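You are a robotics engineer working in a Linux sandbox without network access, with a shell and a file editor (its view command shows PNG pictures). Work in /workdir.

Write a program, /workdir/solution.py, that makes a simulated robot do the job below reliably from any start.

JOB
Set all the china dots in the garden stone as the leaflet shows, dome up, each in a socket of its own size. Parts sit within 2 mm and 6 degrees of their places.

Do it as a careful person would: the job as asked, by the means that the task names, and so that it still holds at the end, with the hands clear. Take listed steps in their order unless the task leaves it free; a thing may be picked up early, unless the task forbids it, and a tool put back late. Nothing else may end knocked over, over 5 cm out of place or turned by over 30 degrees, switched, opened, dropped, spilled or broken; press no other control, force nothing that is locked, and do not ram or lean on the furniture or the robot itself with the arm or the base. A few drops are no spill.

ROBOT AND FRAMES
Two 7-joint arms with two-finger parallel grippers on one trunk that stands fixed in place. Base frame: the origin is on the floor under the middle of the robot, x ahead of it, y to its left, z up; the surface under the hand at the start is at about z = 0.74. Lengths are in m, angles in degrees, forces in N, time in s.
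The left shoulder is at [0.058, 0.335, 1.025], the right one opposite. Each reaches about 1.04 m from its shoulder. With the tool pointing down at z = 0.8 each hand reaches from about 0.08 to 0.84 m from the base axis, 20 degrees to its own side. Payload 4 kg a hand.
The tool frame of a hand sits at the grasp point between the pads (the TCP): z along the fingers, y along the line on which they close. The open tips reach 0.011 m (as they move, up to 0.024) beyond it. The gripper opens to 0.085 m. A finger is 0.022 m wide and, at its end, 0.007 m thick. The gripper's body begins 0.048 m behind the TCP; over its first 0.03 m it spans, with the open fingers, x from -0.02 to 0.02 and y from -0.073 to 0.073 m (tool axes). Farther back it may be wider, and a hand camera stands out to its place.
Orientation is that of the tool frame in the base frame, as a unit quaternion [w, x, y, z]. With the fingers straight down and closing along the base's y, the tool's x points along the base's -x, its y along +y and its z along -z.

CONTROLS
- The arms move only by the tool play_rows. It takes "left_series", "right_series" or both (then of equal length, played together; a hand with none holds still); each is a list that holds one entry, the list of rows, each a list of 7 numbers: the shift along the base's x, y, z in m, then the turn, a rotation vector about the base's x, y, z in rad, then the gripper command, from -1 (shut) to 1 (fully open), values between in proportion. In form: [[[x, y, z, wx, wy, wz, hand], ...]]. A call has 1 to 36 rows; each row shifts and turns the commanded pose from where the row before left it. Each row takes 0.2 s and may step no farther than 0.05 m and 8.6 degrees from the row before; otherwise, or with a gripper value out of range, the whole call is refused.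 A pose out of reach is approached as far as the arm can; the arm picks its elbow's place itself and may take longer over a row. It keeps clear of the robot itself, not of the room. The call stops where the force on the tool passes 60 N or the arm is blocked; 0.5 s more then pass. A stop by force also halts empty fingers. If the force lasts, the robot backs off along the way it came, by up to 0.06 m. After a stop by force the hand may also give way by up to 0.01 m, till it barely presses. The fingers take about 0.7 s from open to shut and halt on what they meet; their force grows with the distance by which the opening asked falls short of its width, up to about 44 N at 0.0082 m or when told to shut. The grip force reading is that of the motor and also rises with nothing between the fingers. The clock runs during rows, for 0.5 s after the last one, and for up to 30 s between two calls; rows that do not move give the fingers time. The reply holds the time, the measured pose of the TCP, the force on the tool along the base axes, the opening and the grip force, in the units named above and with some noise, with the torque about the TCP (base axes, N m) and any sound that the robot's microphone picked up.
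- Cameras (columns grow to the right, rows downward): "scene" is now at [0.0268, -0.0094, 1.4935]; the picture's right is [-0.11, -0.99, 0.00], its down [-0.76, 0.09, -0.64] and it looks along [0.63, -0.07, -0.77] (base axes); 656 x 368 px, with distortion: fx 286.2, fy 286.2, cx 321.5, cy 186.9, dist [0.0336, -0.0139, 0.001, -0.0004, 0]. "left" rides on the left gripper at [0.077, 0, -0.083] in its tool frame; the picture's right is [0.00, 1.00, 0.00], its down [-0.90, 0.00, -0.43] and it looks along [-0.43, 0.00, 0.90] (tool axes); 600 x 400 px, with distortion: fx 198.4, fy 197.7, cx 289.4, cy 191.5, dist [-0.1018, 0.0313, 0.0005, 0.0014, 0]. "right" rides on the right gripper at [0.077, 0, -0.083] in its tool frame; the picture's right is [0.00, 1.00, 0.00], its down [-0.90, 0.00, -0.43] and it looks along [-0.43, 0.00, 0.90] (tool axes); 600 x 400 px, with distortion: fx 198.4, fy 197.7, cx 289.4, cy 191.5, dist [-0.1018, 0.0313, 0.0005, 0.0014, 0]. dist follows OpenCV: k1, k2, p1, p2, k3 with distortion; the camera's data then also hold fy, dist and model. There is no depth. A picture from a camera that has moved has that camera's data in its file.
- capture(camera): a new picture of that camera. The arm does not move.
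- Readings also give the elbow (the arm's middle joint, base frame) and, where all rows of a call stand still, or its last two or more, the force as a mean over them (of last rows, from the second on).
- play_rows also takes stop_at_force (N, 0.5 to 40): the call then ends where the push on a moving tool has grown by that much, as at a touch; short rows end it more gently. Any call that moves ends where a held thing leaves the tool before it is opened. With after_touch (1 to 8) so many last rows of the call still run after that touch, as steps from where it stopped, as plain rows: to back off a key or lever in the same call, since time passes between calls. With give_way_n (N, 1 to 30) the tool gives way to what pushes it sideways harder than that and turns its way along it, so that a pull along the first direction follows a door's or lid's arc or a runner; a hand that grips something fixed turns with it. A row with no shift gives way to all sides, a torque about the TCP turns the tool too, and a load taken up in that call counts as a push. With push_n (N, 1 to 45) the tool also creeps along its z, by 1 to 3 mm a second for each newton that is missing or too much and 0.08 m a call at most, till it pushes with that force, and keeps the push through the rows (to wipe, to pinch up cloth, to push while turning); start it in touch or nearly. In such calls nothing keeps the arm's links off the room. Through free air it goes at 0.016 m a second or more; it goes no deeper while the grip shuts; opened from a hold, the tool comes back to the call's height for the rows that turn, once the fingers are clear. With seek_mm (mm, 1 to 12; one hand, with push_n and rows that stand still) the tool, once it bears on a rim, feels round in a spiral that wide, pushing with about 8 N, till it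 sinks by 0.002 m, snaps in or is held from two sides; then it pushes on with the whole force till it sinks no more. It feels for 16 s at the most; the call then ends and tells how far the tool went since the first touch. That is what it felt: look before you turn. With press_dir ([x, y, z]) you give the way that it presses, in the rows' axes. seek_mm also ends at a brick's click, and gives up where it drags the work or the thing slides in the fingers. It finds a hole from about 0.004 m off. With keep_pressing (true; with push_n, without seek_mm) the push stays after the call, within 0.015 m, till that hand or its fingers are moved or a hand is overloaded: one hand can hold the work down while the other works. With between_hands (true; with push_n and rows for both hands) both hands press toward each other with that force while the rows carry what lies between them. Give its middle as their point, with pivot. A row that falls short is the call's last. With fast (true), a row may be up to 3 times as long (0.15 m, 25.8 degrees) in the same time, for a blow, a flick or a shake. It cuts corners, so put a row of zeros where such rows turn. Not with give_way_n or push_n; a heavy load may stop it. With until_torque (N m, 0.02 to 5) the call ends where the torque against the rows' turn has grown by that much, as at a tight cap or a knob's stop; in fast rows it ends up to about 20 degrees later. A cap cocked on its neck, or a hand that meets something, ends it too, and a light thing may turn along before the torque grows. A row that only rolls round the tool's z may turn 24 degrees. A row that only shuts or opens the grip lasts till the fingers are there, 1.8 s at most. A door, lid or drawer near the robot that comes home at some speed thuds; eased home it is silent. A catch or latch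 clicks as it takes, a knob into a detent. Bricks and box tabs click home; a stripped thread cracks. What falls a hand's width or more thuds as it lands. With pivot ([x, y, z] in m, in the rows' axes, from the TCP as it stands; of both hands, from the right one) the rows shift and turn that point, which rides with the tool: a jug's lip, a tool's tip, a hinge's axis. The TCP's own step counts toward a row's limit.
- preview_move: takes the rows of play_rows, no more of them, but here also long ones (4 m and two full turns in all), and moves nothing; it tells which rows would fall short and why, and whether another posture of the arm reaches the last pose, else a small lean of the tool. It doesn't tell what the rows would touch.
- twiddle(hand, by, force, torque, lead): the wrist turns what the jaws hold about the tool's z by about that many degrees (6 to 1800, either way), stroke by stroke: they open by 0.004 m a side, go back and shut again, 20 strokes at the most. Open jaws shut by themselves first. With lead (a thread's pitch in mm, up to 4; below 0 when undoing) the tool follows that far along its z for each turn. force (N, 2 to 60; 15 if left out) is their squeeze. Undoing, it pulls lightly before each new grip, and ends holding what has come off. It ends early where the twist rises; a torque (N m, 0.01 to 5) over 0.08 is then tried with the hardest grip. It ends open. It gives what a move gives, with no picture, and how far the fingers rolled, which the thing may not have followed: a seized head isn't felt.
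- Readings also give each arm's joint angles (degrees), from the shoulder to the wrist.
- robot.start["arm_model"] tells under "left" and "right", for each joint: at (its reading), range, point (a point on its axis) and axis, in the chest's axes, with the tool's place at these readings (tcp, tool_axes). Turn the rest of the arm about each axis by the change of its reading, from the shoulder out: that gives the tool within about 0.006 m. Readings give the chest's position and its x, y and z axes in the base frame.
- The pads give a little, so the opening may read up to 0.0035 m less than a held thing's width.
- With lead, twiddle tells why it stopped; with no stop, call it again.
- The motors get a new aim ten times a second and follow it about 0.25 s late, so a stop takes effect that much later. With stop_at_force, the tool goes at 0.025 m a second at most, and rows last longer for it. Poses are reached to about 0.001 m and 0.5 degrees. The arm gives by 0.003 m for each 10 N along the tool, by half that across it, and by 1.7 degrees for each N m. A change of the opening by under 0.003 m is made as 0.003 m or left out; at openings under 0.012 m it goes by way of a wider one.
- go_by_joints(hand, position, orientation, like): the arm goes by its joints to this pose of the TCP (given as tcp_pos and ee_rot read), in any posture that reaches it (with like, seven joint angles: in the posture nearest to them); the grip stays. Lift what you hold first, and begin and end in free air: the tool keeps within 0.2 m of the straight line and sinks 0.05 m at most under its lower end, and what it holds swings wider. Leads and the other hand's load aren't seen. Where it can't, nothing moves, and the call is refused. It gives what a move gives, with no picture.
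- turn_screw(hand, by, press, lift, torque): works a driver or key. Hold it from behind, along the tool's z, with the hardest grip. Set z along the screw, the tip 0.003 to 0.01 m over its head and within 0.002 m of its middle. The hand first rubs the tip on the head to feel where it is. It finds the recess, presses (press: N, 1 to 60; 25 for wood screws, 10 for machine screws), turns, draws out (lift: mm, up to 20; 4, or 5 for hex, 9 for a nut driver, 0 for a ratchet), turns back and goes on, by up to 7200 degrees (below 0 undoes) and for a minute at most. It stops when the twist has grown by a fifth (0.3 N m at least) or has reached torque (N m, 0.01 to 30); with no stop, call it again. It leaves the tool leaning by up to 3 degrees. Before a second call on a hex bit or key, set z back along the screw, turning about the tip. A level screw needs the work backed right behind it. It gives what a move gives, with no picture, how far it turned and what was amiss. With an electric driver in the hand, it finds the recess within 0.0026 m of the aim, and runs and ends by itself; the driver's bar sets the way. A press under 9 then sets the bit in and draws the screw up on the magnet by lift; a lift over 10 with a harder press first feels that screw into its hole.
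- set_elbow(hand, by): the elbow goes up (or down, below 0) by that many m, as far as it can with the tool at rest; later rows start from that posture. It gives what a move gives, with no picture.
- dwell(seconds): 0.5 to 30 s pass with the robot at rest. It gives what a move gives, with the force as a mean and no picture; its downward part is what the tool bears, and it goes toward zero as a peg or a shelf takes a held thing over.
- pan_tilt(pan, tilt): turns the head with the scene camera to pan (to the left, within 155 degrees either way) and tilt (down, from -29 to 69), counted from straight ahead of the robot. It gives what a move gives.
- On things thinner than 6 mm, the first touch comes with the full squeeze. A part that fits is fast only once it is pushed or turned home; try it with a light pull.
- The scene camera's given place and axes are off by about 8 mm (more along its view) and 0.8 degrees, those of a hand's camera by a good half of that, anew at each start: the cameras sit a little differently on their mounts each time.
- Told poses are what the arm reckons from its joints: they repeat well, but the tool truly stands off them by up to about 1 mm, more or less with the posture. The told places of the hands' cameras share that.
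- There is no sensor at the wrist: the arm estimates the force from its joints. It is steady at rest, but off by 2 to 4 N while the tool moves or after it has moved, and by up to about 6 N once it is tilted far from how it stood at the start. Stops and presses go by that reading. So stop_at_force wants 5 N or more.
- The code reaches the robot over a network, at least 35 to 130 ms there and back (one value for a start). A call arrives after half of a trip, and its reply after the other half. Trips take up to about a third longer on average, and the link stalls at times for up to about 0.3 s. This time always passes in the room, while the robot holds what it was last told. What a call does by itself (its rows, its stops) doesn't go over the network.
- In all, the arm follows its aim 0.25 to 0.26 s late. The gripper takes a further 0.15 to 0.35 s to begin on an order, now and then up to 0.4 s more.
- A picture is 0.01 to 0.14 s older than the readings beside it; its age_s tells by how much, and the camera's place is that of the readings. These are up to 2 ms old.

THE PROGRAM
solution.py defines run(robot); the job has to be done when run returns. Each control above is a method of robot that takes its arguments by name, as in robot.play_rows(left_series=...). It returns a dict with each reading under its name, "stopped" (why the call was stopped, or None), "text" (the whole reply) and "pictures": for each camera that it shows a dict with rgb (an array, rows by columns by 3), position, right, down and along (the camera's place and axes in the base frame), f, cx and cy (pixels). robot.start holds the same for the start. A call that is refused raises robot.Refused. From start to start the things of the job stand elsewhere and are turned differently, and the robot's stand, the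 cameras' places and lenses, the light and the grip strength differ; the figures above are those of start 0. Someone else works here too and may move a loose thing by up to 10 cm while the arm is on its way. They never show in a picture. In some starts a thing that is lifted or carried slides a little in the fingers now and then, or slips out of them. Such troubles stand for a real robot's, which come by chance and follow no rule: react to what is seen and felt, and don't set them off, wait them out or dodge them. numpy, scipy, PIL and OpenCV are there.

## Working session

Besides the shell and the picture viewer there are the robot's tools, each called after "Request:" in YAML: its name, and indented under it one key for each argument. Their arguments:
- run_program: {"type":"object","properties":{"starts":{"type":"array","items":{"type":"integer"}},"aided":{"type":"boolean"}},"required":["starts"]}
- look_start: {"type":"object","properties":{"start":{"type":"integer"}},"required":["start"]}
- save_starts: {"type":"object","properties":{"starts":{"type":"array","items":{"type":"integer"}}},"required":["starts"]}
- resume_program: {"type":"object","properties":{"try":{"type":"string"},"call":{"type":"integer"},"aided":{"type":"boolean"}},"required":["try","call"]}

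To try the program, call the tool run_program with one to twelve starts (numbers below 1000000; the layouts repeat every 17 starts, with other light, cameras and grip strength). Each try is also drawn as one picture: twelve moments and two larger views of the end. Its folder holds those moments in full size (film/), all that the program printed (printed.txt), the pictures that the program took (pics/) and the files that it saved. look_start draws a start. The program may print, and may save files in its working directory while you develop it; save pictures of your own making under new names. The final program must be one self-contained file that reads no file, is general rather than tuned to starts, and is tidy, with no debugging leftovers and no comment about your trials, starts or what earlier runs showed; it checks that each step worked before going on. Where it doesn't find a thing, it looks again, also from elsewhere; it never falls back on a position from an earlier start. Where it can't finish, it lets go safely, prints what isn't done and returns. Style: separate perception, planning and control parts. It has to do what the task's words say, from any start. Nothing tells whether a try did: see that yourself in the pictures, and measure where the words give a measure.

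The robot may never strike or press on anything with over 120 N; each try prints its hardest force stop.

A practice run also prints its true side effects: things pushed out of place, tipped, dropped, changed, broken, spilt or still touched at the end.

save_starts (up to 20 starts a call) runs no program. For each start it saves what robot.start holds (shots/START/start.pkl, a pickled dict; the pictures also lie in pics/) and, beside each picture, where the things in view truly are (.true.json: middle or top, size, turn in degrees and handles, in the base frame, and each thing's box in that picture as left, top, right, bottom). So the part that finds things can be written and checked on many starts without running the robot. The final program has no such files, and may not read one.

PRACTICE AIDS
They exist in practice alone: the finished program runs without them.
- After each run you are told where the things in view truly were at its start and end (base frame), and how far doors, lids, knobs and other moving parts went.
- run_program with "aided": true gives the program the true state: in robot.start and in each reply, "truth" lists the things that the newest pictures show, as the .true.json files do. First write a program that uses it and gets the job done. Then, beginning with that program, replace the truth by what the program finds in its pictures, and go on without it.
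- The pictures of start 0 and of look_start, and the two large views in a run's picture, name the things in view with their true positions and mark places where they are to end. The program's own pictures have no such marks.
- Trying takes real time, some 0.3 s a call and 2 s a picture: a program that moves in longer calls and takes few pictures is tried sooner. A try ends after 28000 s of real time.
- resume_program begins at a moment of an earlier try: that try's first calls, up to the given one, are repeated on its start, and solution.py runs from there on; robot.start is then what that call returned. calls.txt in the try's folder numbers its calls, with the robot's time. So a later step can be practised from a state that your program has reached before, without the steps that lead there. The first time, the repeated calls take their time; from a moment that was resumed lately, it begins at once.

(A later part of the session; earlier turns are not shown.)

Request:
run_program:
  starts: [5,7,15]

```text
start 5: the program ran to its end; ended at 52 s after 14 calls; force stops 0; side effects: none; picture: runs/009_start5/film.png
truly, at the start (base frame, m): largest china dot middle [0.689, 0.432, 0.76], turned -93.0 degrees; largest china dot middle [0.755, -0.252, 0.76], turned -85.0 degrees; large china dot middle [0.557, 0.368, 0.76], turned 71.0 degrees; large china dot middle [0.76, 0.195, 0.76], turned 107.0 degrees; large china dot middle [0.66, -0.28, 0.76], turned -127.0 degrees; large china dot middle [0.527, -0.209, 0.76], turned -137.0 degrees; medium china dot middle [0.778, 0.008, 0.76], turned 151.0 degrees; medium china dot middle [0.569, -0.355, 0.749], turned 1.0 degrees; medium china dot middle [0.679, 0.274, 0.76], turned -90.0 degrees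; medium china dot middle [0.738, 0.282, 0.76], turned -47.0 degrees; small china dot middle [0.612, -0.294, 0.76], turned -24.0 degrees; small china dot middle [0.77, -0.045, 0.76], turned 22.0 degrees; small china dot middle [0.48, 0.354, 0.747], turned -99.0 degrees; small china dot middle [0.573, 0.424, 0.76], turned 72.0 degrees; smallest china dot middle [0.459, -0.22, 0.75], turned -116.0 degrees; smallest china dot middle [0.738, 0.316, 0.759], turned -71.0 degrees
truly, at the end (base frame, m): largest china dot middle [0.689, 0.432, 0.76], turned -93.0 degrees; largest china dot middle [0.755, -0.252, 0.76], turned -85.0 degrees; large china dot middle [0.557, 0.368, 0.76], turned 71.0 degrees; large china dot middle [0.76, 0.195, 0.76], turned 107.0 degrees; large china dot middle [0.66, -0.28, 0.76], turned -127.0 degrees; large china dot middle [0.527, -0.209, 0.76], turned -137.0 degrees; medium china dot middle [0.778, 0.008, 0.76], turned 151.0 degrees; medium china dot middle [0.569, -0.355, 0.749], turned 1.0 degrees; medium china dot middle [0.679, 0.274, 0.76], turned -90.0 degrees; medium china dot middle [0.738, 0.282, 0.76], turned -47.0 degrees; small china dot middle [0.612, -0.294, 0.76], turned -24.0 degrees; small china dot middle [0.77, -0.045, 0.76], turned 22.0 degrees; small china dot middle [0.48, 0.354, 0.747], turned -99.0 degrees; small china dot middle [0.573, 0.424, 0.76], turned 72.0 degrees; smallest china dot middle [0.459, -0.22, 0.75], turned -116.0 degrees; smallest china dot middle [0.738, 0.316, 0.759], turned -71.0 degrees

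start 7: the program ran to its end; ended at 55 s after 14 calls; force stops 0; side effects: none; picture: runs/009_start7/film.png
truly, at the start (base frame, m): largest china dot middle [0.621, 0.34, 0.76], turned -90.0 degrees; largest china dot middle [0.777, -0.323, 0.76], turned -173.0 degrees; large china dot middle [0.461, 0.028, 0.751], turned -167.0 degrees; large china dot middle [0.755, 0.186, 0.76], turned -99.0 degrees; large china dot middle [0.691, -0.358, 0.76], turned -55.0 degrees; large china dot middle [0.377, -0.15, 0.751], turned 88.0 degrees; medium china dot middle [0.662, -0.192, 0.76], turned 77.0 degrees; medium china dot middle [0.525, -0.318, 0.76], turned -173.0 degrees; medium china dot middle [0.736, 0.227, 0.76], turned 109.0 degrees; medium china dot middle [0.732, 0.325, 0.76], turned -179.0 degrees; small china dot middle [0.759, -0.247, 0.76], turned 129.0 degrees; small china dot middle [0.775, 0.045, 0.76], turned 54.0 degrees; small china dot middle [0.409, 0.344, 0.751], turned -114.0 degrees; small china dot middle [0.442, -0.11, 0.751], turned -8.0 degrees; smallest china dot middle [0.51, -0.385, 0.759], turned 76.0 degrees; smallest china dot middle [0.621, 0.282, 0.759], turned 18.0 degrees
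truly, at the end (base frame, m): largest china dot middle [0.621, 0.34, 0.76], turned -90.0 degrees; largest china dot middle [0.777, -0.323, 0.76], turned -173.0 degrees; large china dot middle [0.461, 0.028, 0.751], turned -167.0 degrees; large china dot middle [0.755, 0.186, 0.76], turned -99.0 degrees; large china dot middle [0.691, -0.358, 0.76], turned -55.0 degrees; large china dot middle [0.377, -0.15, 0.751], turned 88.0 degrees; medium china dot middle [0.662, -0.192, 0.76], turned 77.0 degrees; medium china dot middle [0.525, -0.318, 0.76], turned -173.0 degrees; medium china dot middle [0.736, 0.227, 0.76], turned 109.0 degrees; medium china dot middle [0.732, 0.325, 0.76], turned -179.0 degrees; small china dot middle [0.759, -0.247, 0.76], turned 129.0 degrees; small china dot middle [0.775, 0.045, 0.76], turned 54.0 degrees; small china dot middle [0.409, 0.344, 0.751], turned -114.0 degrees; small china dot middle [0.442, -0.11, 0.751], turned -8.0 degrees; smallest china dot middle [0.51, -0.385, 0.759], turned 76.0 degrees; smallest china dot middle [0.621, 0.282, 0.759], turned 18.0 degrees

start 15: the program ran to its end; ended at 50 s after 13 calls; force stops 0; side effects: none; picture: runs/009_start15/film.png
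truly, at the start (base frame, m): largest china dot middle [0.754, 0.214, 0.76], turned -95.0 degrees; largest china dot middle [0.704, -0.444, 0.76], turned -128.0 degrees; large china dot middle [0.551, 0.238, 0.76], turned 134.0 degrees; large china dot middle [0.715, 0.103, 0.76], turned 28.0 degrees; large china dot middle [0.751, -0.451, 0.76], turned -173.0 degrees; large china dot middle [0.579, -0.319, 0.76], turned 116.0 degrees; medium china dot middle [0.755, -0.296, 0.76], turned 74.0 degrees; medium china dot middle [0.579, -0.383, 0.76], turned 165.0 degrees; medium china dot middle [0.764, 0.065, 0.76], turned -79.0 degrees; medium china dot middle [0.707, 0.195, 0.76], turned -86.0 degrees; small china dot middle [0.622, -0.361, 0.76], turned 81.0 degrees; small china dot middle [0.771, -0.102, 0.76], turned -11.0 degrees; small china dot middle [0.415, 0.071, 0.751], turned 142.0 degrees; small china dot middle [0.541, 0.326, 0.747], turned 171.0 degrees; smallest china dot middle [0.442, -0.216, 0.75], turned 94.0 degrees; smallest china dot middle [0.753, 0.134, 0.759], turned -101.0 degrees
truly, at the end (base frame, m): largest china dot middle [0.754, 0.214, 0.76], turned -95.0 degrees; largest china dot middle [0.704, -0.444, 0.76], turned -128.0 degrees; large china dot middle [0.551, 0.238, 0.76], turned 134.0 degrees; large china dot middle [0.715, 0.103, 0.76], turned 28.0 degrees; large china dot middle [0.751, -0.451, 0.76], turned -173.0 degrees; large china dot middle [0.579, -0.319, 0.76], turned 116.0 degrees; medium china dot middle [0.755, -0.296, 0.76], turned 74.0 degrees; medium china dot middle [0.579, -0.383, 0.76], turned 165.0 degrees; medium china dot middle [0.764, 0.065, 0.76], turned -79.0 degrees; medium china dot middle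 [0.707, 0.195, 0.76], turned -86.0 degrees; small china dot middle [0.622, -0.361, 0.76], turned 81.0 degrees; small china dot middle [0.771, -0.102, 0.76], turned -11.0 degrees; small china dot middle [0.415, 0.071, 0.751], turned 142.0 degrees; small china dot middle [0.541, 0.326, 0.747], turned 171.0 degrees; smallest china dot middle [0.442, -0.216, 0.75], turned 94.0 degrees; smallest china dot middle [0.753, 0.134, 0.759], turned -101.0 degrees
```

```bash
cd /workdir; cat runs/009_*/trace.txt | cut -c1-250
```

```text
[0] 1798416887.392127
[1] left parked 2.2 sw 9 turn 28 wall 1.124 J [-19.9, 19.4, -22.6, 97.5, 8.0, 64.8, 145.1]
[2] right parked 9.2 sw 9 turn 28 wall 0.362 J [-19.3, 19.2, -22.0, 97.6, 8.0, 64.6, 144.8]
[3] (-0.15, -0.45, 0.1) 20 0 0.5 sw 9 turn 20 wall 0.272 J [-34.9, 34.1, -14.1, 94.1, 9.9, 53.1, 152.3]
[3] (0.1, -0.45, 0.1) 20 0 inf 
[4] (-0.25, -0.3, 0.1) 20 0 0.4 sw 9 turn 20 wall 0.341 J [-27.9, 19.7, -22.2, 120.9, 11.2, 41.3, 149.5]
[5] (0, 0, 0.1) 120 0 1.0 sw 2 turn 120 wall 0.530 J [22.6, 51.2, -1.2, 57.9, 1.0, 71.0, 59.9]
[6] (0, 0, 0.1) 200 0 1.3 sw -12 turn 200 wall 0.570 J [30.3, 51.1, 17.2, 59.1, -14.2, 71.2, -11.3]
[7] (0, 0, 0.1) 280 0 1.6 sw -28 turn 280 wall 0.612 J [37.6, 53.6, 35.2, 59.0, -28.8, 74.9, -83.2]
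[8] (-0.15, -0.45, 0.1) 20 0 0.5 sw 12 turn 20 wall 0.259 J [-38.3, 34.7, -18.9, 93.9, 13.0, 53.5, 149.6]
[9] (0, -0.28, 0.1) 30 35 1.8 sw -7 turn 42 wall 0.478 J [18.0, 34.2, 14.5, 107.3, 49.7, 18.1, 94.5]
[10] (0, -0.28, 0.1) 70 35 1.9 sw -12 turn 88 wall 0.527 J [24.3, 45.1, 17.7, 83.9, 28.3, 52.4, 77.6]
[11] (-0.15, -0.2, 0.1) 130 -55 2.1 sw 35 turn 94 wall 0.127 J [-63.2, 49.2, -47.3, 127.2, -66.3, 23.0, 149.3]
[12] (-0.15, -0.2, 0.1) 250 -55 3.2 sw -65 turn 285 wall 0.806 J [84.4, 69.2, 76.6, 114.2, -17.2, 37.2, -76.8]
[13] (-0.15, -0.45, 0.1) 20 0 0.5 sw 3 turn 20 wall 0.297 J [-27.9, 33.3, -3.4, 94.1, 2.4, 52.8, 158.7]
[13] 1798416920.5798151
[13] cpu 1 {'go_by_joints': 6, 'play_rows': 28}
[0] 1798416887.726202
[1] left parked 16.0 sw 9 turn 28 wall 0.970 J [-19.7, 19.3, -22.3, 97.5, 7.8, 64.8, 145.0]
[2] right parked 17.9 sw 8 turn 28 wall 0.212 J [-17.3, 18.9, -18.9, 97.5, 6.5, 64.8, 146.8]
[3] (-0.15, -0.45, 0.1) 20 0 0.4 sw 9 turn 20 wall 0.186 J [-21.2, 26.1, -17.4, 109.6, 10.3, 45.8, 150.6]
[4] (0.1, -0.45, 0.1) 20 0 0.7 sw 14 turn 20 wall 0.189 J [-10.6, 55.9, -14.9, 49.7, 12.8, 75.5, 154.3]
[5] (-0.25, -0.3, 0.1) 20 0 0.4 sw 9 turn 20 wall 0.242 J [-4.7, 17.6, -27.1, 125.0, 12.9, 39.9, 146.9]
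[6] (0, 0, 0.1) 120 0 1.1 sw 5 turn 120 wall 0.461 J [34.8, 59.9, -2.6, 39.2, 2.3, 81.2, 59.4]
[7] (0, 0, 0.1) 200 0 1.4 sw -7 turn 200 wall 0.481 J [38.8, 59.3, 10.7, 40.6, -9.5, 80.7, -15.7]
[8] (0, 0, 0.1) 280 0 1.7 sw -21 turn 280 wall 0.506 J [43.4, 60.2, 26.0, 40.9, -22.6, 82.2, -90.7]
[9] (-0.15, -0.45, 0.1) 20 0 0.4 sw 15 turn 20 wall 0.156 J [-29.7, 27.8, -29.0, 109.4, 17.7, 47.1, 143.7]
[10] (0, -0.28, 0.1) 30 35 1.8 sw -2 turn 42 wall 0.357 J [28.0, 31.8, 6.1, 111.5, 64.7, 21.0, 80.2]
[11] (0, -0.28, 0.1) 70 35 1.9 sw -2 turn 88 wall 0.407 J [32.9, 42.2, 4.9, 88.4, 39.6, 54.9, 67.5]
[12]   STOPPED play_rows stopped in row 14 (right hand): the arm was blocked (upper arm on something outside); the commanded pose is now the measured one
[12]   MOVE FAILED right [456.0, -138.0, 877.0] yaw -104 lean -55 at [465.0, -140.0, 876.0] yaw -100 lean -48 [-39.3, 46.7, -49.1, 120.7, -40.8, 22.2, 120.9]
[12]   SETBACK the hand didn't get where it was to go
[12] (-0.15, -0.2, 0.1) 130 -55 2.1 sw 35 turn 95 wall 0.060 J [-39.3, 46.7, -49.1, 120.7, -40.8, 22.2, 120.9]
[13]   STOPPED play_rows stopped in row 1 (right hand): the arm was blocked (upper arm on something outside); the commanded pose is now the measured one
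[13]   MOVE FAILED right [456.0, -138.0, 877.0] yaw -224 lean -55 at [464.0, -135.0, 879.0] yaw -99 lean -47 [-37.9, 45.2, -48.7, 120.6, -40.9, 22.5, 121.2]
[13]   SETBACK the hand didn't get where it was to go
[13] (-0.15, -0.2, 0.1) 250 -55 3.2 sw 33 turn 95 wall 0.071 J [-37.9, 45.2, -48.7, 120.6, -40.9, 22.5, 121.2]
[14] (-0.15, -0.45, 0.1) 20 0 0.4 sw 17 turn 20 wall 0.146 J [-32.0, 28.9, -32.9, 108.9, 20.6, 48.2, 140.8]
[14] 1798416922.7368653
[14] cpu 1 {'go_by_joints': 11, 'play_rows': 24}
[0] 1798416887.8517199
[1] left parked 8.0 sw 9 turn 28 wall 1.018 J [-19.0, 19.1, -21.7, 97.7, 7.9, 64.5, 145.0]
[2] right parked 10.0 sw 9 turn 28 wall 0.258 J [-19.0, 19.2, -21.2, 97.4, 7.4, 64.8, 145.7]
[3] (-0.15, -0.45, 0.1) 20 0 0.5 sw 10 turn 20 wall 0.209 J [-26.6, 30.6, -16.8, 101.3, 11.1, 49.8, 150.7]
[4] (0.1, -0.45, 0.1) 20 0 1.0 sw 17 turn 20 wall 0.217 J [-13.7, 64.0, -16.0, 31.9, 14.5, 85.0, 155.8]
[5] (-0.25, -0.3, 0.1) 20 0 0.4 sw 10 turn 20 wall 0.268 J [-13.9, 20.0, -26.2, 121.2, 13.8, 41.4, 146.1]
[6] (0, 0, 0.1) 120 0 1.1 sw 4 turn 120 wall 0.484 J [29.1, 60.3, -1.7, 38.4, 1.5, 81.5, 59.7]
[7] (0, 0, 0.1) 200 0 1.4 sw -10 turn 200 wall 0.508 J [33.5, 60.0, 13.5, 39.2, -11.8, 81.7, -14.8]
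[8] (0, 0, 0.1) 280 0 1.7 sw -21 turn 280 wall 0.528 J [37.1, 60.7, 26.0, 39.7, -22.8, 82.9, -90.6]
[9] (-0.15, -0.45, 0.1) 20 0 0.5 sw 15 turn 20 wall 0.183 J [-33.2, 32.1, -26.5, 100.9, 17.4, 50.9, 144.9]
[10] (0, -0.28, 0.1) 30 35 1.8 sw -2 turn 41 wall 0.383 J [19.3, 34.4, 4.0, 105.7, 58.8, 23.2, 87.7]
[11] (0, -0.28, 0.1) 70 35 1.9 sw -3 turn 88 wall 0.437 J [26.0, 45.0, 5.6, 82.5, 38.0, 56.4, 71.0]
[12]   STOPPED play_rows stopped in row 14 (right hand): the arm was blocked (upper arm on something outside); the commanded pose is now the measured one
[12]   MOVE FAILED right [493.0, -193.0, 877.0] yaw -112 lean -55 at [496.0, -190.0, 876.0] yaw -110 lean -51 [-47.4, 48.8, -49.6, 121.3, -49.4, 20.4, 129.9]
[12]   SETBACK the hand didn't get where it was to go
[12] (-0.15, -0.2, 0.1) 130 -55 2.1 sw 36 turn 97 wall 0.073 J [-47.4, 48.8, -49.6, 121.3, -49.4, 20.4, 129.9]
[13] (-0.15, -0.2, 0.1) 250 -55 3.2 sw -56 turn 283 wall 0.686 J [90.7, 63.8, 68.4, 110.0, -2.3, 37.1, -90.7]
[14] (-0.15, -0.45, 0.1) 20 0 0.5 sw 9 turn 20 wall 0.214 J [-25.3, 30.2, -15.0, 101.2, 10.0, 49.9, 151.6]
[14] 1798416926.0242374
[14] cpu 1 {'go_by_joints': 7, 'play_rows': 31}
```

```bash
cd /workdir && ls && cat build.sh && wc -l src/*.py && cat src/a_model.py
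```

```text
__pycache__
build.sh
dev
pics
runs
shots
solution.py
src
src_v0
start0
tt.py
#!/bin/sh
cd /workdir; cat src/a_model.py src/b_stone.py src/c_dots.py src/d_plan.py src/e_arm.py src/f_job.py > dev/lib.py
if [ "$1" = final ]; then cp dev/lib.py solution.py; else cat dev/lib.py dev/hooks.py $1 > solution.py; fi
python3 -m py_compile solution.py
  261 src/a_model.py
  237 src/b_stone.py
  256 src/c_dots.py
  275 src/d_plan.py
  126 src/e_arm.py
  262 src/f_job.py
 1417 total
"""Set the china dots in the garden stone, dome up, in the leaflet's order (largest first).

Parts of this file: model, perception, planning, control, and the job that uses them.
Lengths are in m, angles in degrees, places in the robot's base frame unless said otherwise.
"""
from copy import copy
from dataclasses import dataclass, field, replace
from functools import cached_property, lru_cache
from itertools import product

import cv2
import numpy as np
from scipy.spatial.transform import Rotation

# ======================================================================================
# Model: the kit, the work place and the robot's hands
# ======================================================================================

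MM = 0.001
UP = np.array([0.0, 0.0, 1.0])


def mirrored(*quarter):
    """Rows (x, y, value) of a pattern with two mirror axes, from one quarter of it in mm."""
    rows = {(sx * x * MM, sy * y * MM, value) for x, y, value in quarter for sx in (1, -1) for sy in (1, -1)}
    return np.array(sorted(rows))


# Dots by size, in the order of the leaflet's steps: a plain shank under a shallow dome.
SIZE_NAMES = ("largest", "large", "medium", "small", "smallest")
RADII = np.array([12.0, 10.3, 8.8, 7.6, 6.5]) * MM
SHANK = 19.0 * MM
DOME_RISE = 0.32                        # of the radius
FOOT_CHAMFER = 1.0 * MM

# The stone's frame: origin in the middle of its top, y along its length, x away from the robot.
STONE_HALF = np.array([0.106, 0.165])
PAINTED_DISCS = mirrored((0, 0, 31.5 * MM), (72.3, 0, 18.7 * MM), (0, 86.7, 25.6 * MM), (40.1, 16.6, 8.4 * MM),
                         (16.6, 40.1, 8.4 * MM), (51.9, 44.9, 7.9 * MM))
SOCKETS = mirrored((0, 128.7, 0), (25.9, 117.6, 1), (38.3, 95.9, 2), (37.0, 73.5, 3), (27.1, 56.2, 4))
PAINT_RISE = 0.4 * MM
SOCKET_DEPTH = 8.0 * MM

# What surrounds the stone, in its frame, as (x from, x to, y from, y to).
BOARD = (-0.12, 0.18, -0.40, 0.40)
TABLE = (-0.385, 0.40, -0.63, 0.63)
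LEAFLET = (0.194, 0.40, -0.22, 0.22)
LEAFLET_HEIGHT, LEAFLET_SLOPE = 0.32, 0.2
SIDE_WALL_Y = -0.65
BOARD_BELOW_STONE = 28.0 * MM
TABLE_BELOW_STONE = 37.0 * MM
NOMINAL_TABLE_Z = 0.74

HANDS = ("left", "right")
OUTWARD = {"left": 1.0, "right": -1.0}
SHOULDERS = {hand: np.array([0.058, 0.335 * OUTWARD[hand], 1.025]) for hand in HANDS}
UPPER_ARM, FOREARM, TCP_TO_WRIST = 0.421, 0.314, 0.309
CAMERA_IN_TOOL = np.array([0.077, 0.0, -0.083])
FULL_OPENING = 0.085
FINGER_HALF_WIDTH = 11.0 * MM


def unit(vector):
    return vector / np.linalg.norm(vector, axis=-1, keepdims=True)


def heading(angle):
    """The level unit vector at this angle from the base's x."""
    return np.array([np.cos(np.radians(angle)), np.sin(np.radians(angle)), 0.0])


def azimuth(vector):
    return float(np.degrees(np.arctan2(vector[1], vector[0])))


def wrapped(angle):
    return (angle + 180.0) % 360.0 - 180.0


def angle_between(first, second):
    return float(np.degrees(np.arccos(np.clip(unit(first) @ unit(second), -1.0, 1.0))))


def level_distance(first, second):
    return float(np.hypot(*(first - second)[:2]))


def about_z(angle):
    return np.column_stack([heading(angle), heading(angle + 90.0), UP])


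def across(axis):
    """Two unit vectors at right angles to a unit axis and to each other."""
    first = unit(np.cross(axis, UP if abs(axis[2]) < 0.9 else heading(0.0)))
    return first, np.cross(axis, first)


def tip_reach(opening):
    """How far the finger tips stand beyond the TCP: they swing on links."""
    link = 56.8 * MM
    return 24.0 * MM - link + np.sqrt(link ** 2 - (opening / 2 - 5.4 * MM) ** 2)


def box_points(x, y, z, pitch=1.0):
    """Points that fill a box, given by its three spans, at most a pitch apart."""
    spans = [np.linspace(low, high, int(np.ceil(abs(high - low) / pitch)) + 1) for low, high in (x, y, z)]
    return np.stack(np.meshgrid(*spans), axis=-1).reshape(-1, 3)


def loft(sections, pitch):
    """Points of a solid through sections (z, half width along x, y from, y to), from its front end back."""
    sections = np.array(sections)
    heights = np.linspace(sections[0, 0], sections[-1, 0], int(np.ceil(np.ptp(sections[:, 0]) / pitch)) + 1)
    half, inner, outer = (np.interp(-heights, -sections[:, 0], column) for column in sections.T[1:])
    return np.vstack([box_points((-w, w), (a, b), (z, z), pitch) for z, w, a, b in zip(heights, half, inner, outer)])


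@lru_cache(maxsize=64)
def gripper_solids(opening, play=0.0):
    """The fingers, their links and the palm as convex sets of points in the tool's frame.

    They take in the room that each finger needs to open by a further play.
    """
    tip, pad, out, half = tip_reach(opening), opening / 2, opening / 2 + play, FINGER_HALF_WIDTH
    finger = loft([(tip, half, pad, out + 0.0075), (tip - 0.008, half, pad, out + 0.0075),
                   (tip - 0.016, half, pad, out + 0.013), (tip - 0.036, half, pad, out + 0.017)], 4.5 * MM)
    links = loft([(tip - 0.039, 0.017, pad, out + 0.02), (tip - 0.048, 0.017, pad, out + 0.032),
                  (-0.065, 0.017, 0.008, 0.073), (-0.08, 0.017, 0.005, 0.073)], 0.018)
    palm = box_points((-0.0375, 0.0375), (-0.043, 0.043), (-0.08, -0.064), 0.019)
    return [solid * [1, side, 1] for solid in (finger, links) for side in (1, -1)] + [palm]


@lru_cache(maxsize=64)
def hand_points(opening, play):
    """All of a hand, with its camera and wrist, as points in the tool's frame."""
    camera = box_points((0.05, 0.105), (-0.065, 0.065), (-0.12, -0.07), 0.019)
    wrist = box_points((-0.05, 0.05), (-0.05, 0.05), (-TCP_TO_WRIST - 0.05, -0.11), 0.05)
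    return np.vstack([*gripper_solids(opening, play), camera, wrist])


@dataclass(frozen=True)
class Pose:
    """A tool pose with the closing line level.

    yaw is the way the hand camera faces, not wrapped, so that it also tells the way round for
    the wrist. lean is the fingers' angle from straight down towards that side.
    """
    position: np.ndarray
    yaw: float
    lean: float = 0.0

    @cached_property
    def axes(self):
        (cos_yaw, sin_yaw, _), (cos_lean, sin_lean, _) = heading(self.yaw), heading(self.lean)
        return np.array([[-cos_yaw * cos_lean, -sin_yaw, cos_yaw * sin_lean],
                         [-sin_yaw * cos_lean, cos_yaw, sin_yaw * sin_lean],
                         [-sin_lean, 0.0, -cos_lean]])

    @classmethod
    def bringing(cls, point_in_tool, place, yaw, lean):
        """The pose with this yaw and lean that brings a point of the tool to a place."""
        return cls(place - cls(place, yaw, lean).axes @ point_in_tool, yaw, lean)

    def to_base(self, points_in_tool):
        return points_in_tool @ self.axes.T + self.position

    def shifted(self, shift):
        return replace(self, position=self.position + shift)

    def at_height(self, z):
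        return self.shifted((z - self.position[2]) * UP)

    def towards(self, other, part):
        return Pose(self.position + part * (other.position - self.position),
                    self.yaw + part * (other.yaw - self.yaw), self.lean + part * (other.lean - self.lean))


@dataclass(frozen=True)
class StonePose:
    origin: np.ndarray
    yaw: float

    def to_base(self, local):
        return local @ about_z(self.yaw).T + self.origin

    def to_local(self, points):
        return (points - self.origin) @ about_z(self.yaw)

    def socket(self, index):
        """The middle of a socket's mouth."""
        return self.to_base(np.array([*SOCKETS[index, :2], 0.0]))


@dataclass(eq=False)
class Dot:
    middle: np.ndarray                  # of the shank
    axis: np.ndarray                    # from the foot to the dome
    size: int
    sunk: float = 0.0                   # how much of the shank is hidden in a socket
    size_sure: bool = False
    setbacks: int = 0

    @property
    def radius(self):
        return RADII[self.size]

    @property
    def foot(self):
        return self.middle - self.axis * SHANK / 2

    @property
    def tilt(self):
        return angle_between(self.axis, UP)

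    def moved(self, axes, shift):
        return replace(self, middle=axes @ self.middle + shift, axis=axes @ self.axis)


def in_box(local, box, margin=0.0):
    x, y = local[..., 0], local[..., 1]
    return (x > box[0] - margin) & (x < box[1] + margin) & (y > box[2] - margin) & (y < box[3] + margin)


def on_stone(local, margin=0.0):
    return np.linalg.norm(local[..., :2] / (STONE_HALF + margin), axis=-1) < 1.0


def resting_height(ground, axis, radius):
    """The height of a dot's middle where it stands, lies or stands on its dome."""
    if abs(axis[2]) < 0.5:
        return ground + radius
    return ground + SHANK / 2 + (DOME_RISE * radius if axis[2] < 0 else 0.0)


@dataclass
class Bench:
    """What is known of the work place. frame is the stone's pose when it was first seen."""
    frame: StonePose
    stone: StonePose
    loose: list = field(default_factory=list)
    filled: set = field(default_factory=set)

    def height(self, points, margin=0.0):
        """The height under points, with the board and the stone grown by a margin."""
        below = np.where(in_box(self.frame.to_local(points), BOARD, margin), BOARD_BELOW_STONE, TABLE_BELOW_STONE)
        return self.stone.origin[2] - below * ~on_stone(self.stone.to_local(points), margin)

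    def heights_near(self, point, margin=6 * MM):
        return sorted({float(self.height(point, m)) for m in (-margin, 0.0, margin)})

    def seated(self, socket):
        """The dot as it sits in this socket."""
        middle = self.stone.socket(socket) + (SHANK / 2 - SOCKET_DEPTH) * UP
        return Dot(middle, UP, int(SOCKETS[socket, 2]), SOCKET_DEPTH)

    def dots(self):
        return self.loose + [self.seated(socket) for socket in self.filled]

    def free_sockets(self, size):
        return [socket for socket, row in enumerate(SOCKETS) if row[2] == size and socket not in self.filled]
```

```bash
cd /workdir && cat src/b_stone.py
```

```text
# ======================================================================================
# Perception
# ======================================================================================

class View:
    """A picture with its camera. mount is the camera's offset (mm, mrad) from its told place."""

    def __init__(self, picture, mount=None):
        self.picture = picture
        self.rgb = np.asarray(picture["rgb"], np.float32)
        self.focal = np.array([picture["f"], picture.get("fy", picture["f"])])
        self.centre = np.array([picture["cx"], picture["cy"]])
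        self.dist = np.asarray(picture.get("dist", np.zeros(5)), float)
        self.grey = self.rgb.mean(axis=2)
        self.room = np.pad(np.ones(np.subtract(self.grey.shape, 2), np.float32), 1)
        self.room = self._room_beside([])
        self.set_mount(np.zeros(6) if mount is None else mount)

    def set_mount(self, mount):
        told = np.column_stack([self.picture[name] for name in ("right", "down", "along")])
        self.origin = np.asarray(self.picture["position"]) + told @ mount[:3] * MM
        self.axes = told @ Rotation.from_rotvec(mount[3:] * 1e-3).as_matrix()

    def project(self, points):
        local = (points - self.origin) @ self.axes
        depth = np.maximum(local[..., 2], 0.3 * np.hypot(local[..., 0], local[..., 1]) + 1e-6)
        x, y = local[..., 0] / depth, local[..., 1] / depth
        k1, k2, p1, p2, k3 = self.dist
        r2 = x * x + y * y
        radial = 1 + r2 * (k1 + r2 * (k2 + r2 * k3))
        bent = np.stack([x * radial + 2 * p1 * x * y + p2 * (r2 + 2 * x * x),
                         y * radial + 2 * p2 * x * y + p1 * (r2 + 2 * y * y)], axis=-1)
        return bent * self.focal + self.centre

    def rays(self, pixels):
        flat = ((np.reshape(pixels, (-1, 1, 2)) - self.centre) / self.focal).astype(float)
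        until = (cv2.TERM_CRITERIA_COUNT, 20, 0.0)
        plain = cv2.undistortPointsIter(flat, np.eye(3), self.dist, None, None, until)[:, 0]
        rays = unit(np.column_stack([plain, np.ones(len(plain))])) @ self.axes.T
        return rays.reshape(*np.shape(pixels)[:-1], 3)

    def on_level(self, pixels, z):
        """Where the pixels' rays meet the level plane at height z."""
        rays = self.rays(pixels)
        return self.origin + rays * (z - self.origin[2]) / np.minimum(rays[..., 2:], -0.02)

    def _room_beside(self, solids):
        """Each pixel's distance from the picture's edge, from what is hidden and from these solids."""
        free = (self.room > 0).astype(np.uint8)
        for points in solids:
            corners = cv2.convexHull(np.clip(self.project(points), -2000, 2000).astype(np.float32))
            cv2.fillConvexPoly(free, np.round(corners).astype(np.int32), 0)
        return cv2.distanceTransform(free, cv2.DIST_L2, 3)

    def without(self, solids):
        """This view with convex solids, given by their points, blanked out."""
        view = copy(self)
        view.room = self._room_beside(solids)
        return view

    def shows(self, pixels, margin=3.0):
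        """Whether pixels lie in the picture and clear of what is blanked out."""
        rows, columns = self.grey.shape
        u, v = np.moveaxis(np.clip(np.round(pixels), 0, [columns - 1, rows - 1]).astype(int), -1, 0)
        return self.room[v, u] > margin

    def slant(self, points):
        """The tangent of the angle from the vertical that points are seen under."""
        rays = points - self.origin
        return np.linalg.norm(rays[..., :2], axis=-1) / np.maximum(-rays[..., 2], MM)


def sample(image, pixels):
    """Interpolated values of an image at pixel places; pixels has the shape (rows, columns, 2)."""
    return cv2.remap(image, pixels.astype(np.float32), None, cv2.INTER_CUBIC, borderMode=cv2.BORDER_REPLICATE)


STEP = 0.25                             # pixels between the samples of a profile across an edge


def profiles_across(image, pixels, normals, reach):
    """The image's fall over one pixel along each normal, at offsets up to reach: (offsets, falls)."""
    offsets = np.arange(-reach - 0.5, reach + 0.5 + STEP / 2, STEP)
    values = sample(image, pixels[:, None] + offsets[:, None] * normals[:, None])
    return offsets[2:-2], values[:, :-4] - values[:, 4:]


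def peaks(offsets, response):
    """Place and height of each row's highest peak; the height is 0 where it lies at an end."""
    best = response.argmax(axis=1)
    inner = np.clip(best, 1, len(offsets) - 2)
    before, top, after = (response[np.arange(len(best)), inner + k] for k in (-1, 0, 1))
    fine = np.clip(0.5 * (before - after) / np.minimum(before - 2 * top + after, -1e-9), -1, 1)
    return offsets[inner] + STEP * fine, np.where(best == inner, np.maximum(top, 0.0), 0.0)


def robust_step(misses, start, spread, tolerance, weights=1.0, home=0.0):
    """One Gauss-Newton step on misses(x), soft against outliers, with a prior of home +- spread."""
    first = misses(start)
    slopes = np.column_stack([(misses(start + 0.01 * e) - first) / 0.01 for e in np.eye(len(start))])
    prior = 1.0 / np.asarray(spread, float) ** 2
    step = np.zeros(len(start))
    for _ in range(5):
        w = weights / (1 + ((first + slopes @ step) / tolerance) ** 2)
        step = -np.linalg.solve(slopes.T @ (slopes * w[:, None]) + np.diag(prior),
                                slopes.T @ (w * first) + prior * (start - home))
    return start + step


# ---- the stone -----------------------------------------------------------------------

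def stone_pattern(local):
    """+1 on the painted discs, -1 on the bare stone, 0 off it."""
    painted = (np.linalg.norm(local[..., None, :2] - PAINTED_DISCS[:, :2], axis=-1) < PAINTED_DISCS[:, 2]).any(axis=-1)
    return np.where(painted, 1.0, -1.0) * (np.linalg.norm(local[..., :2] / STONE_HALF, axis=-1) < 0.95)


def level_grid(middle, half, pitch):
    steps = np.arange(-round(half / pitch), round(half / pitch) + 1) * pitch
    return middle + np.stack(np.broadcast_arrays(steps[:, None], steps[None, :], 0.0), axis=-1)


def match_stone(view, middle, distance, yaws, pitch):
    """The best match of the painted pattern within a distance of middle: (StonePose, likeness)."""
    grid = level_grid(middle, STONE_HALF[1] + distance, pitch)
    pixels = view.project(grid)
    seen = view.shows(pixels).astype(np.float32)
    light = np.log(np.maximum(sample(view.grey, pixels), 8.0)) * seen
    patch = level_grid(np.zeros(3), STONE_HALF[1], pitch)
    best = (None, -1.0)
    for yaw in yaws:
        pattern = stone_pattern(patch @ about_z(yaw)).astype(np.float32)
        area = np.abs(pattern)
        count, sum_p, sum_l, sum_ll, sum_lp = (
            cv2.matchTemplate(image, template, cv2.TM_CCORR).astype(float) for image, template in
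            ((seen, area), (seen, pattern), (light, area), (light * light, area), (light, pattern)))
        n = np.maximum(count, 1.0)
        spread = np.maximum(n - sum_p ** 2 / n, 1.0) * np.maximum(sum_ll - sum_l ** 2 / n, 0.05 * n)
        likeness = (sum_lp - sum_l * sum_p / n) / np.sqrt(spread) * (count > 0.3 * area.sum())
        i, j = np.unravel_index(likeness.argmax(), likeness.shape)
        if likeness[i, j] > best[1]:
            best = (StonePose(grid[i + len(patch) // 2, j + len(patch) // 2], float(yaw)), float(likeness[i, j]))
    return best


def spot_stone(view):
    """The stone's rough pose from an overview picture, or None."""
    middle = np.array([0.6, 0.0, NOMINAL_TABLE_Z + TABLE_BELOW_STONE])
    rough, _ = match_stone(view, middle, 0.35, np.arange(-90, 90, 6), 4 * MM)
    stone, likeness = match_stone(view, rough.origin, 0.012, rough.yaw + np.arange(-4, 5), 2 * MM)
    return stone if likeness > 0.65 else None


def disc_rims():
    """Points round the painted discs and their outward directions, in the stone's frame."""
    outward = [np.array([heading(a) for a in np.linspace(0, 360, int(np.sqrt(r / MM) * 8), endpoint=False)])
               for r in PAINTED_DISCS[:, 2]]
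    points = [np.array([x, y, PAINT_RISE]) + r * out for (x, y, r), out in zip(PAINTED_DISCS, outward)]
    return np.vstack(points), np.vstack(outward)


RIM_POINTS, RIM_OUTWARD = disc_rims()


@dataclass
class Trace:
    """Edges of the painted discs as found in one view."""
    view: View
    points: np.ndarray
    pixels: np.ndarray
    normals: np.ndarray

    def misses(self, points_in_base):
        return np.sum((self.view.project(points_in_base) - self.pixels) * self.normals, axis=1)


def trace_discs(view, place, reach):
    """Search the discs' edges within reach pixels of where place(points) puts them."""
    pixels = view.project(place(RIM_POINTS))
    along = unit(view.project(place(RIM_POINTS + MM * np.cross(UP, RIM_OUTWARD))) - pixels + 1e-9)
    normals = np.column_stack([-along[:, 1], along[:, 0]])
    outward = view.project(place(RIM_POINTS + MM * RIM_OUTWARD)) - pixels
    normals *= np.sign(np.sum(normals * outward, axis=1))[:, None]
    offset, strength = peaks(*profiles_across(view.grey, pixels, normals, reach))
    pixels = pixels + offset[:, None] * normals
    beyond = sample(view.grey, (pixels + 2.0 * normals)[:, None])[:, 0]
    good = view.shows(pixels) & (strength > 10.0) & (strength > 0.2 * beyond)
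    return Trace(view, RIM_POINTS[good], pixels[good], normals[good])


def fit_stone(view, guess, leeway):
    """Fit the stone to one view: (StonePose, Trace), or None where it isn't seen well.

    leeway is how far (mm) the view's height may be off; it lets the stone tip a little too.
    """
    def placed(x):
        turn = Rotation.from_rotvec(x[3:6] * 1e-3).as_matrix()
        return lambda points: (guess.to_base(points) - guess.origin) @ turn.T + guess.origin + x[:3] * MM

    x = np.zeros(7)
    for reach in (6.0, 4.0, 2.5, 1.5):
        trace = trace_discs(view, placed(x), reach)
        if len(trace.points) < 60:
            return None
        x = robust_step(lambda y: trace.misses(placed(y)(trace.points)) + y[6], x,
                        [20, 20, leeway, leeway, leeway, 100, 0.5], 0.15 * reach + 0.1)
    if np.sum(np.abs(trace.misses(placed(x)(trace.points)) + x[6]) < 0.4) < max(60, 0.6 * len(trace.points)):
        return None
    return StonePose(guess.origin + x[:3] * MM, guess.yaw + np.degrees(x[5] * 1e-3)), trace


def find_stone(view, guess, distance, leeway):
    """Like fit_stone, for a guess that may be off by some distance."""
    turns = np.arange(-1, 1.1, 0.25) * max(4.0, 100 * distance)
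    rough, likeness = match_stone(view, guess.origin, distance, guess.yaw + turns, 1.5 * MM)
    return fit_stone(view, rough, leeway) if likeness > 0.5 else None


def calibrate(traces, guess):
    """A hand camera's mount and the stone's pose, from views with the tool turned and leant."""
    def stone_at(x):
        return StonePose(guess.origin + x[6:9] * MM, guess.yaw + np.degrees(x[9] * 1e-3))

    def misses(x):
        parts = []
        for trace, arm_error in zip(traces, x[11:].reshape(-1, 3)):
            trace.view.set_mount(x[:6])
            parts.append(trace.misses(stone_at(x).to_base(trace.points) + arm_error * MM) + x[10])
        return np.concatenate(parts)

    spread = np.concatenate([[5, 5, 5, 10, 10, 10, 50, 50, 1.5, 200, 0.5], np.full(3 * len(traces), 0.3)])
    x = np.zeros(len(spread))
    for tolerance in (10.0, 2.0, 0.5, 0.3):
        x = robust_step(misses, x, spread, tolerance)
    return x[:6], stone_at(x), float(np.median(np.abs(misses(x))))
```

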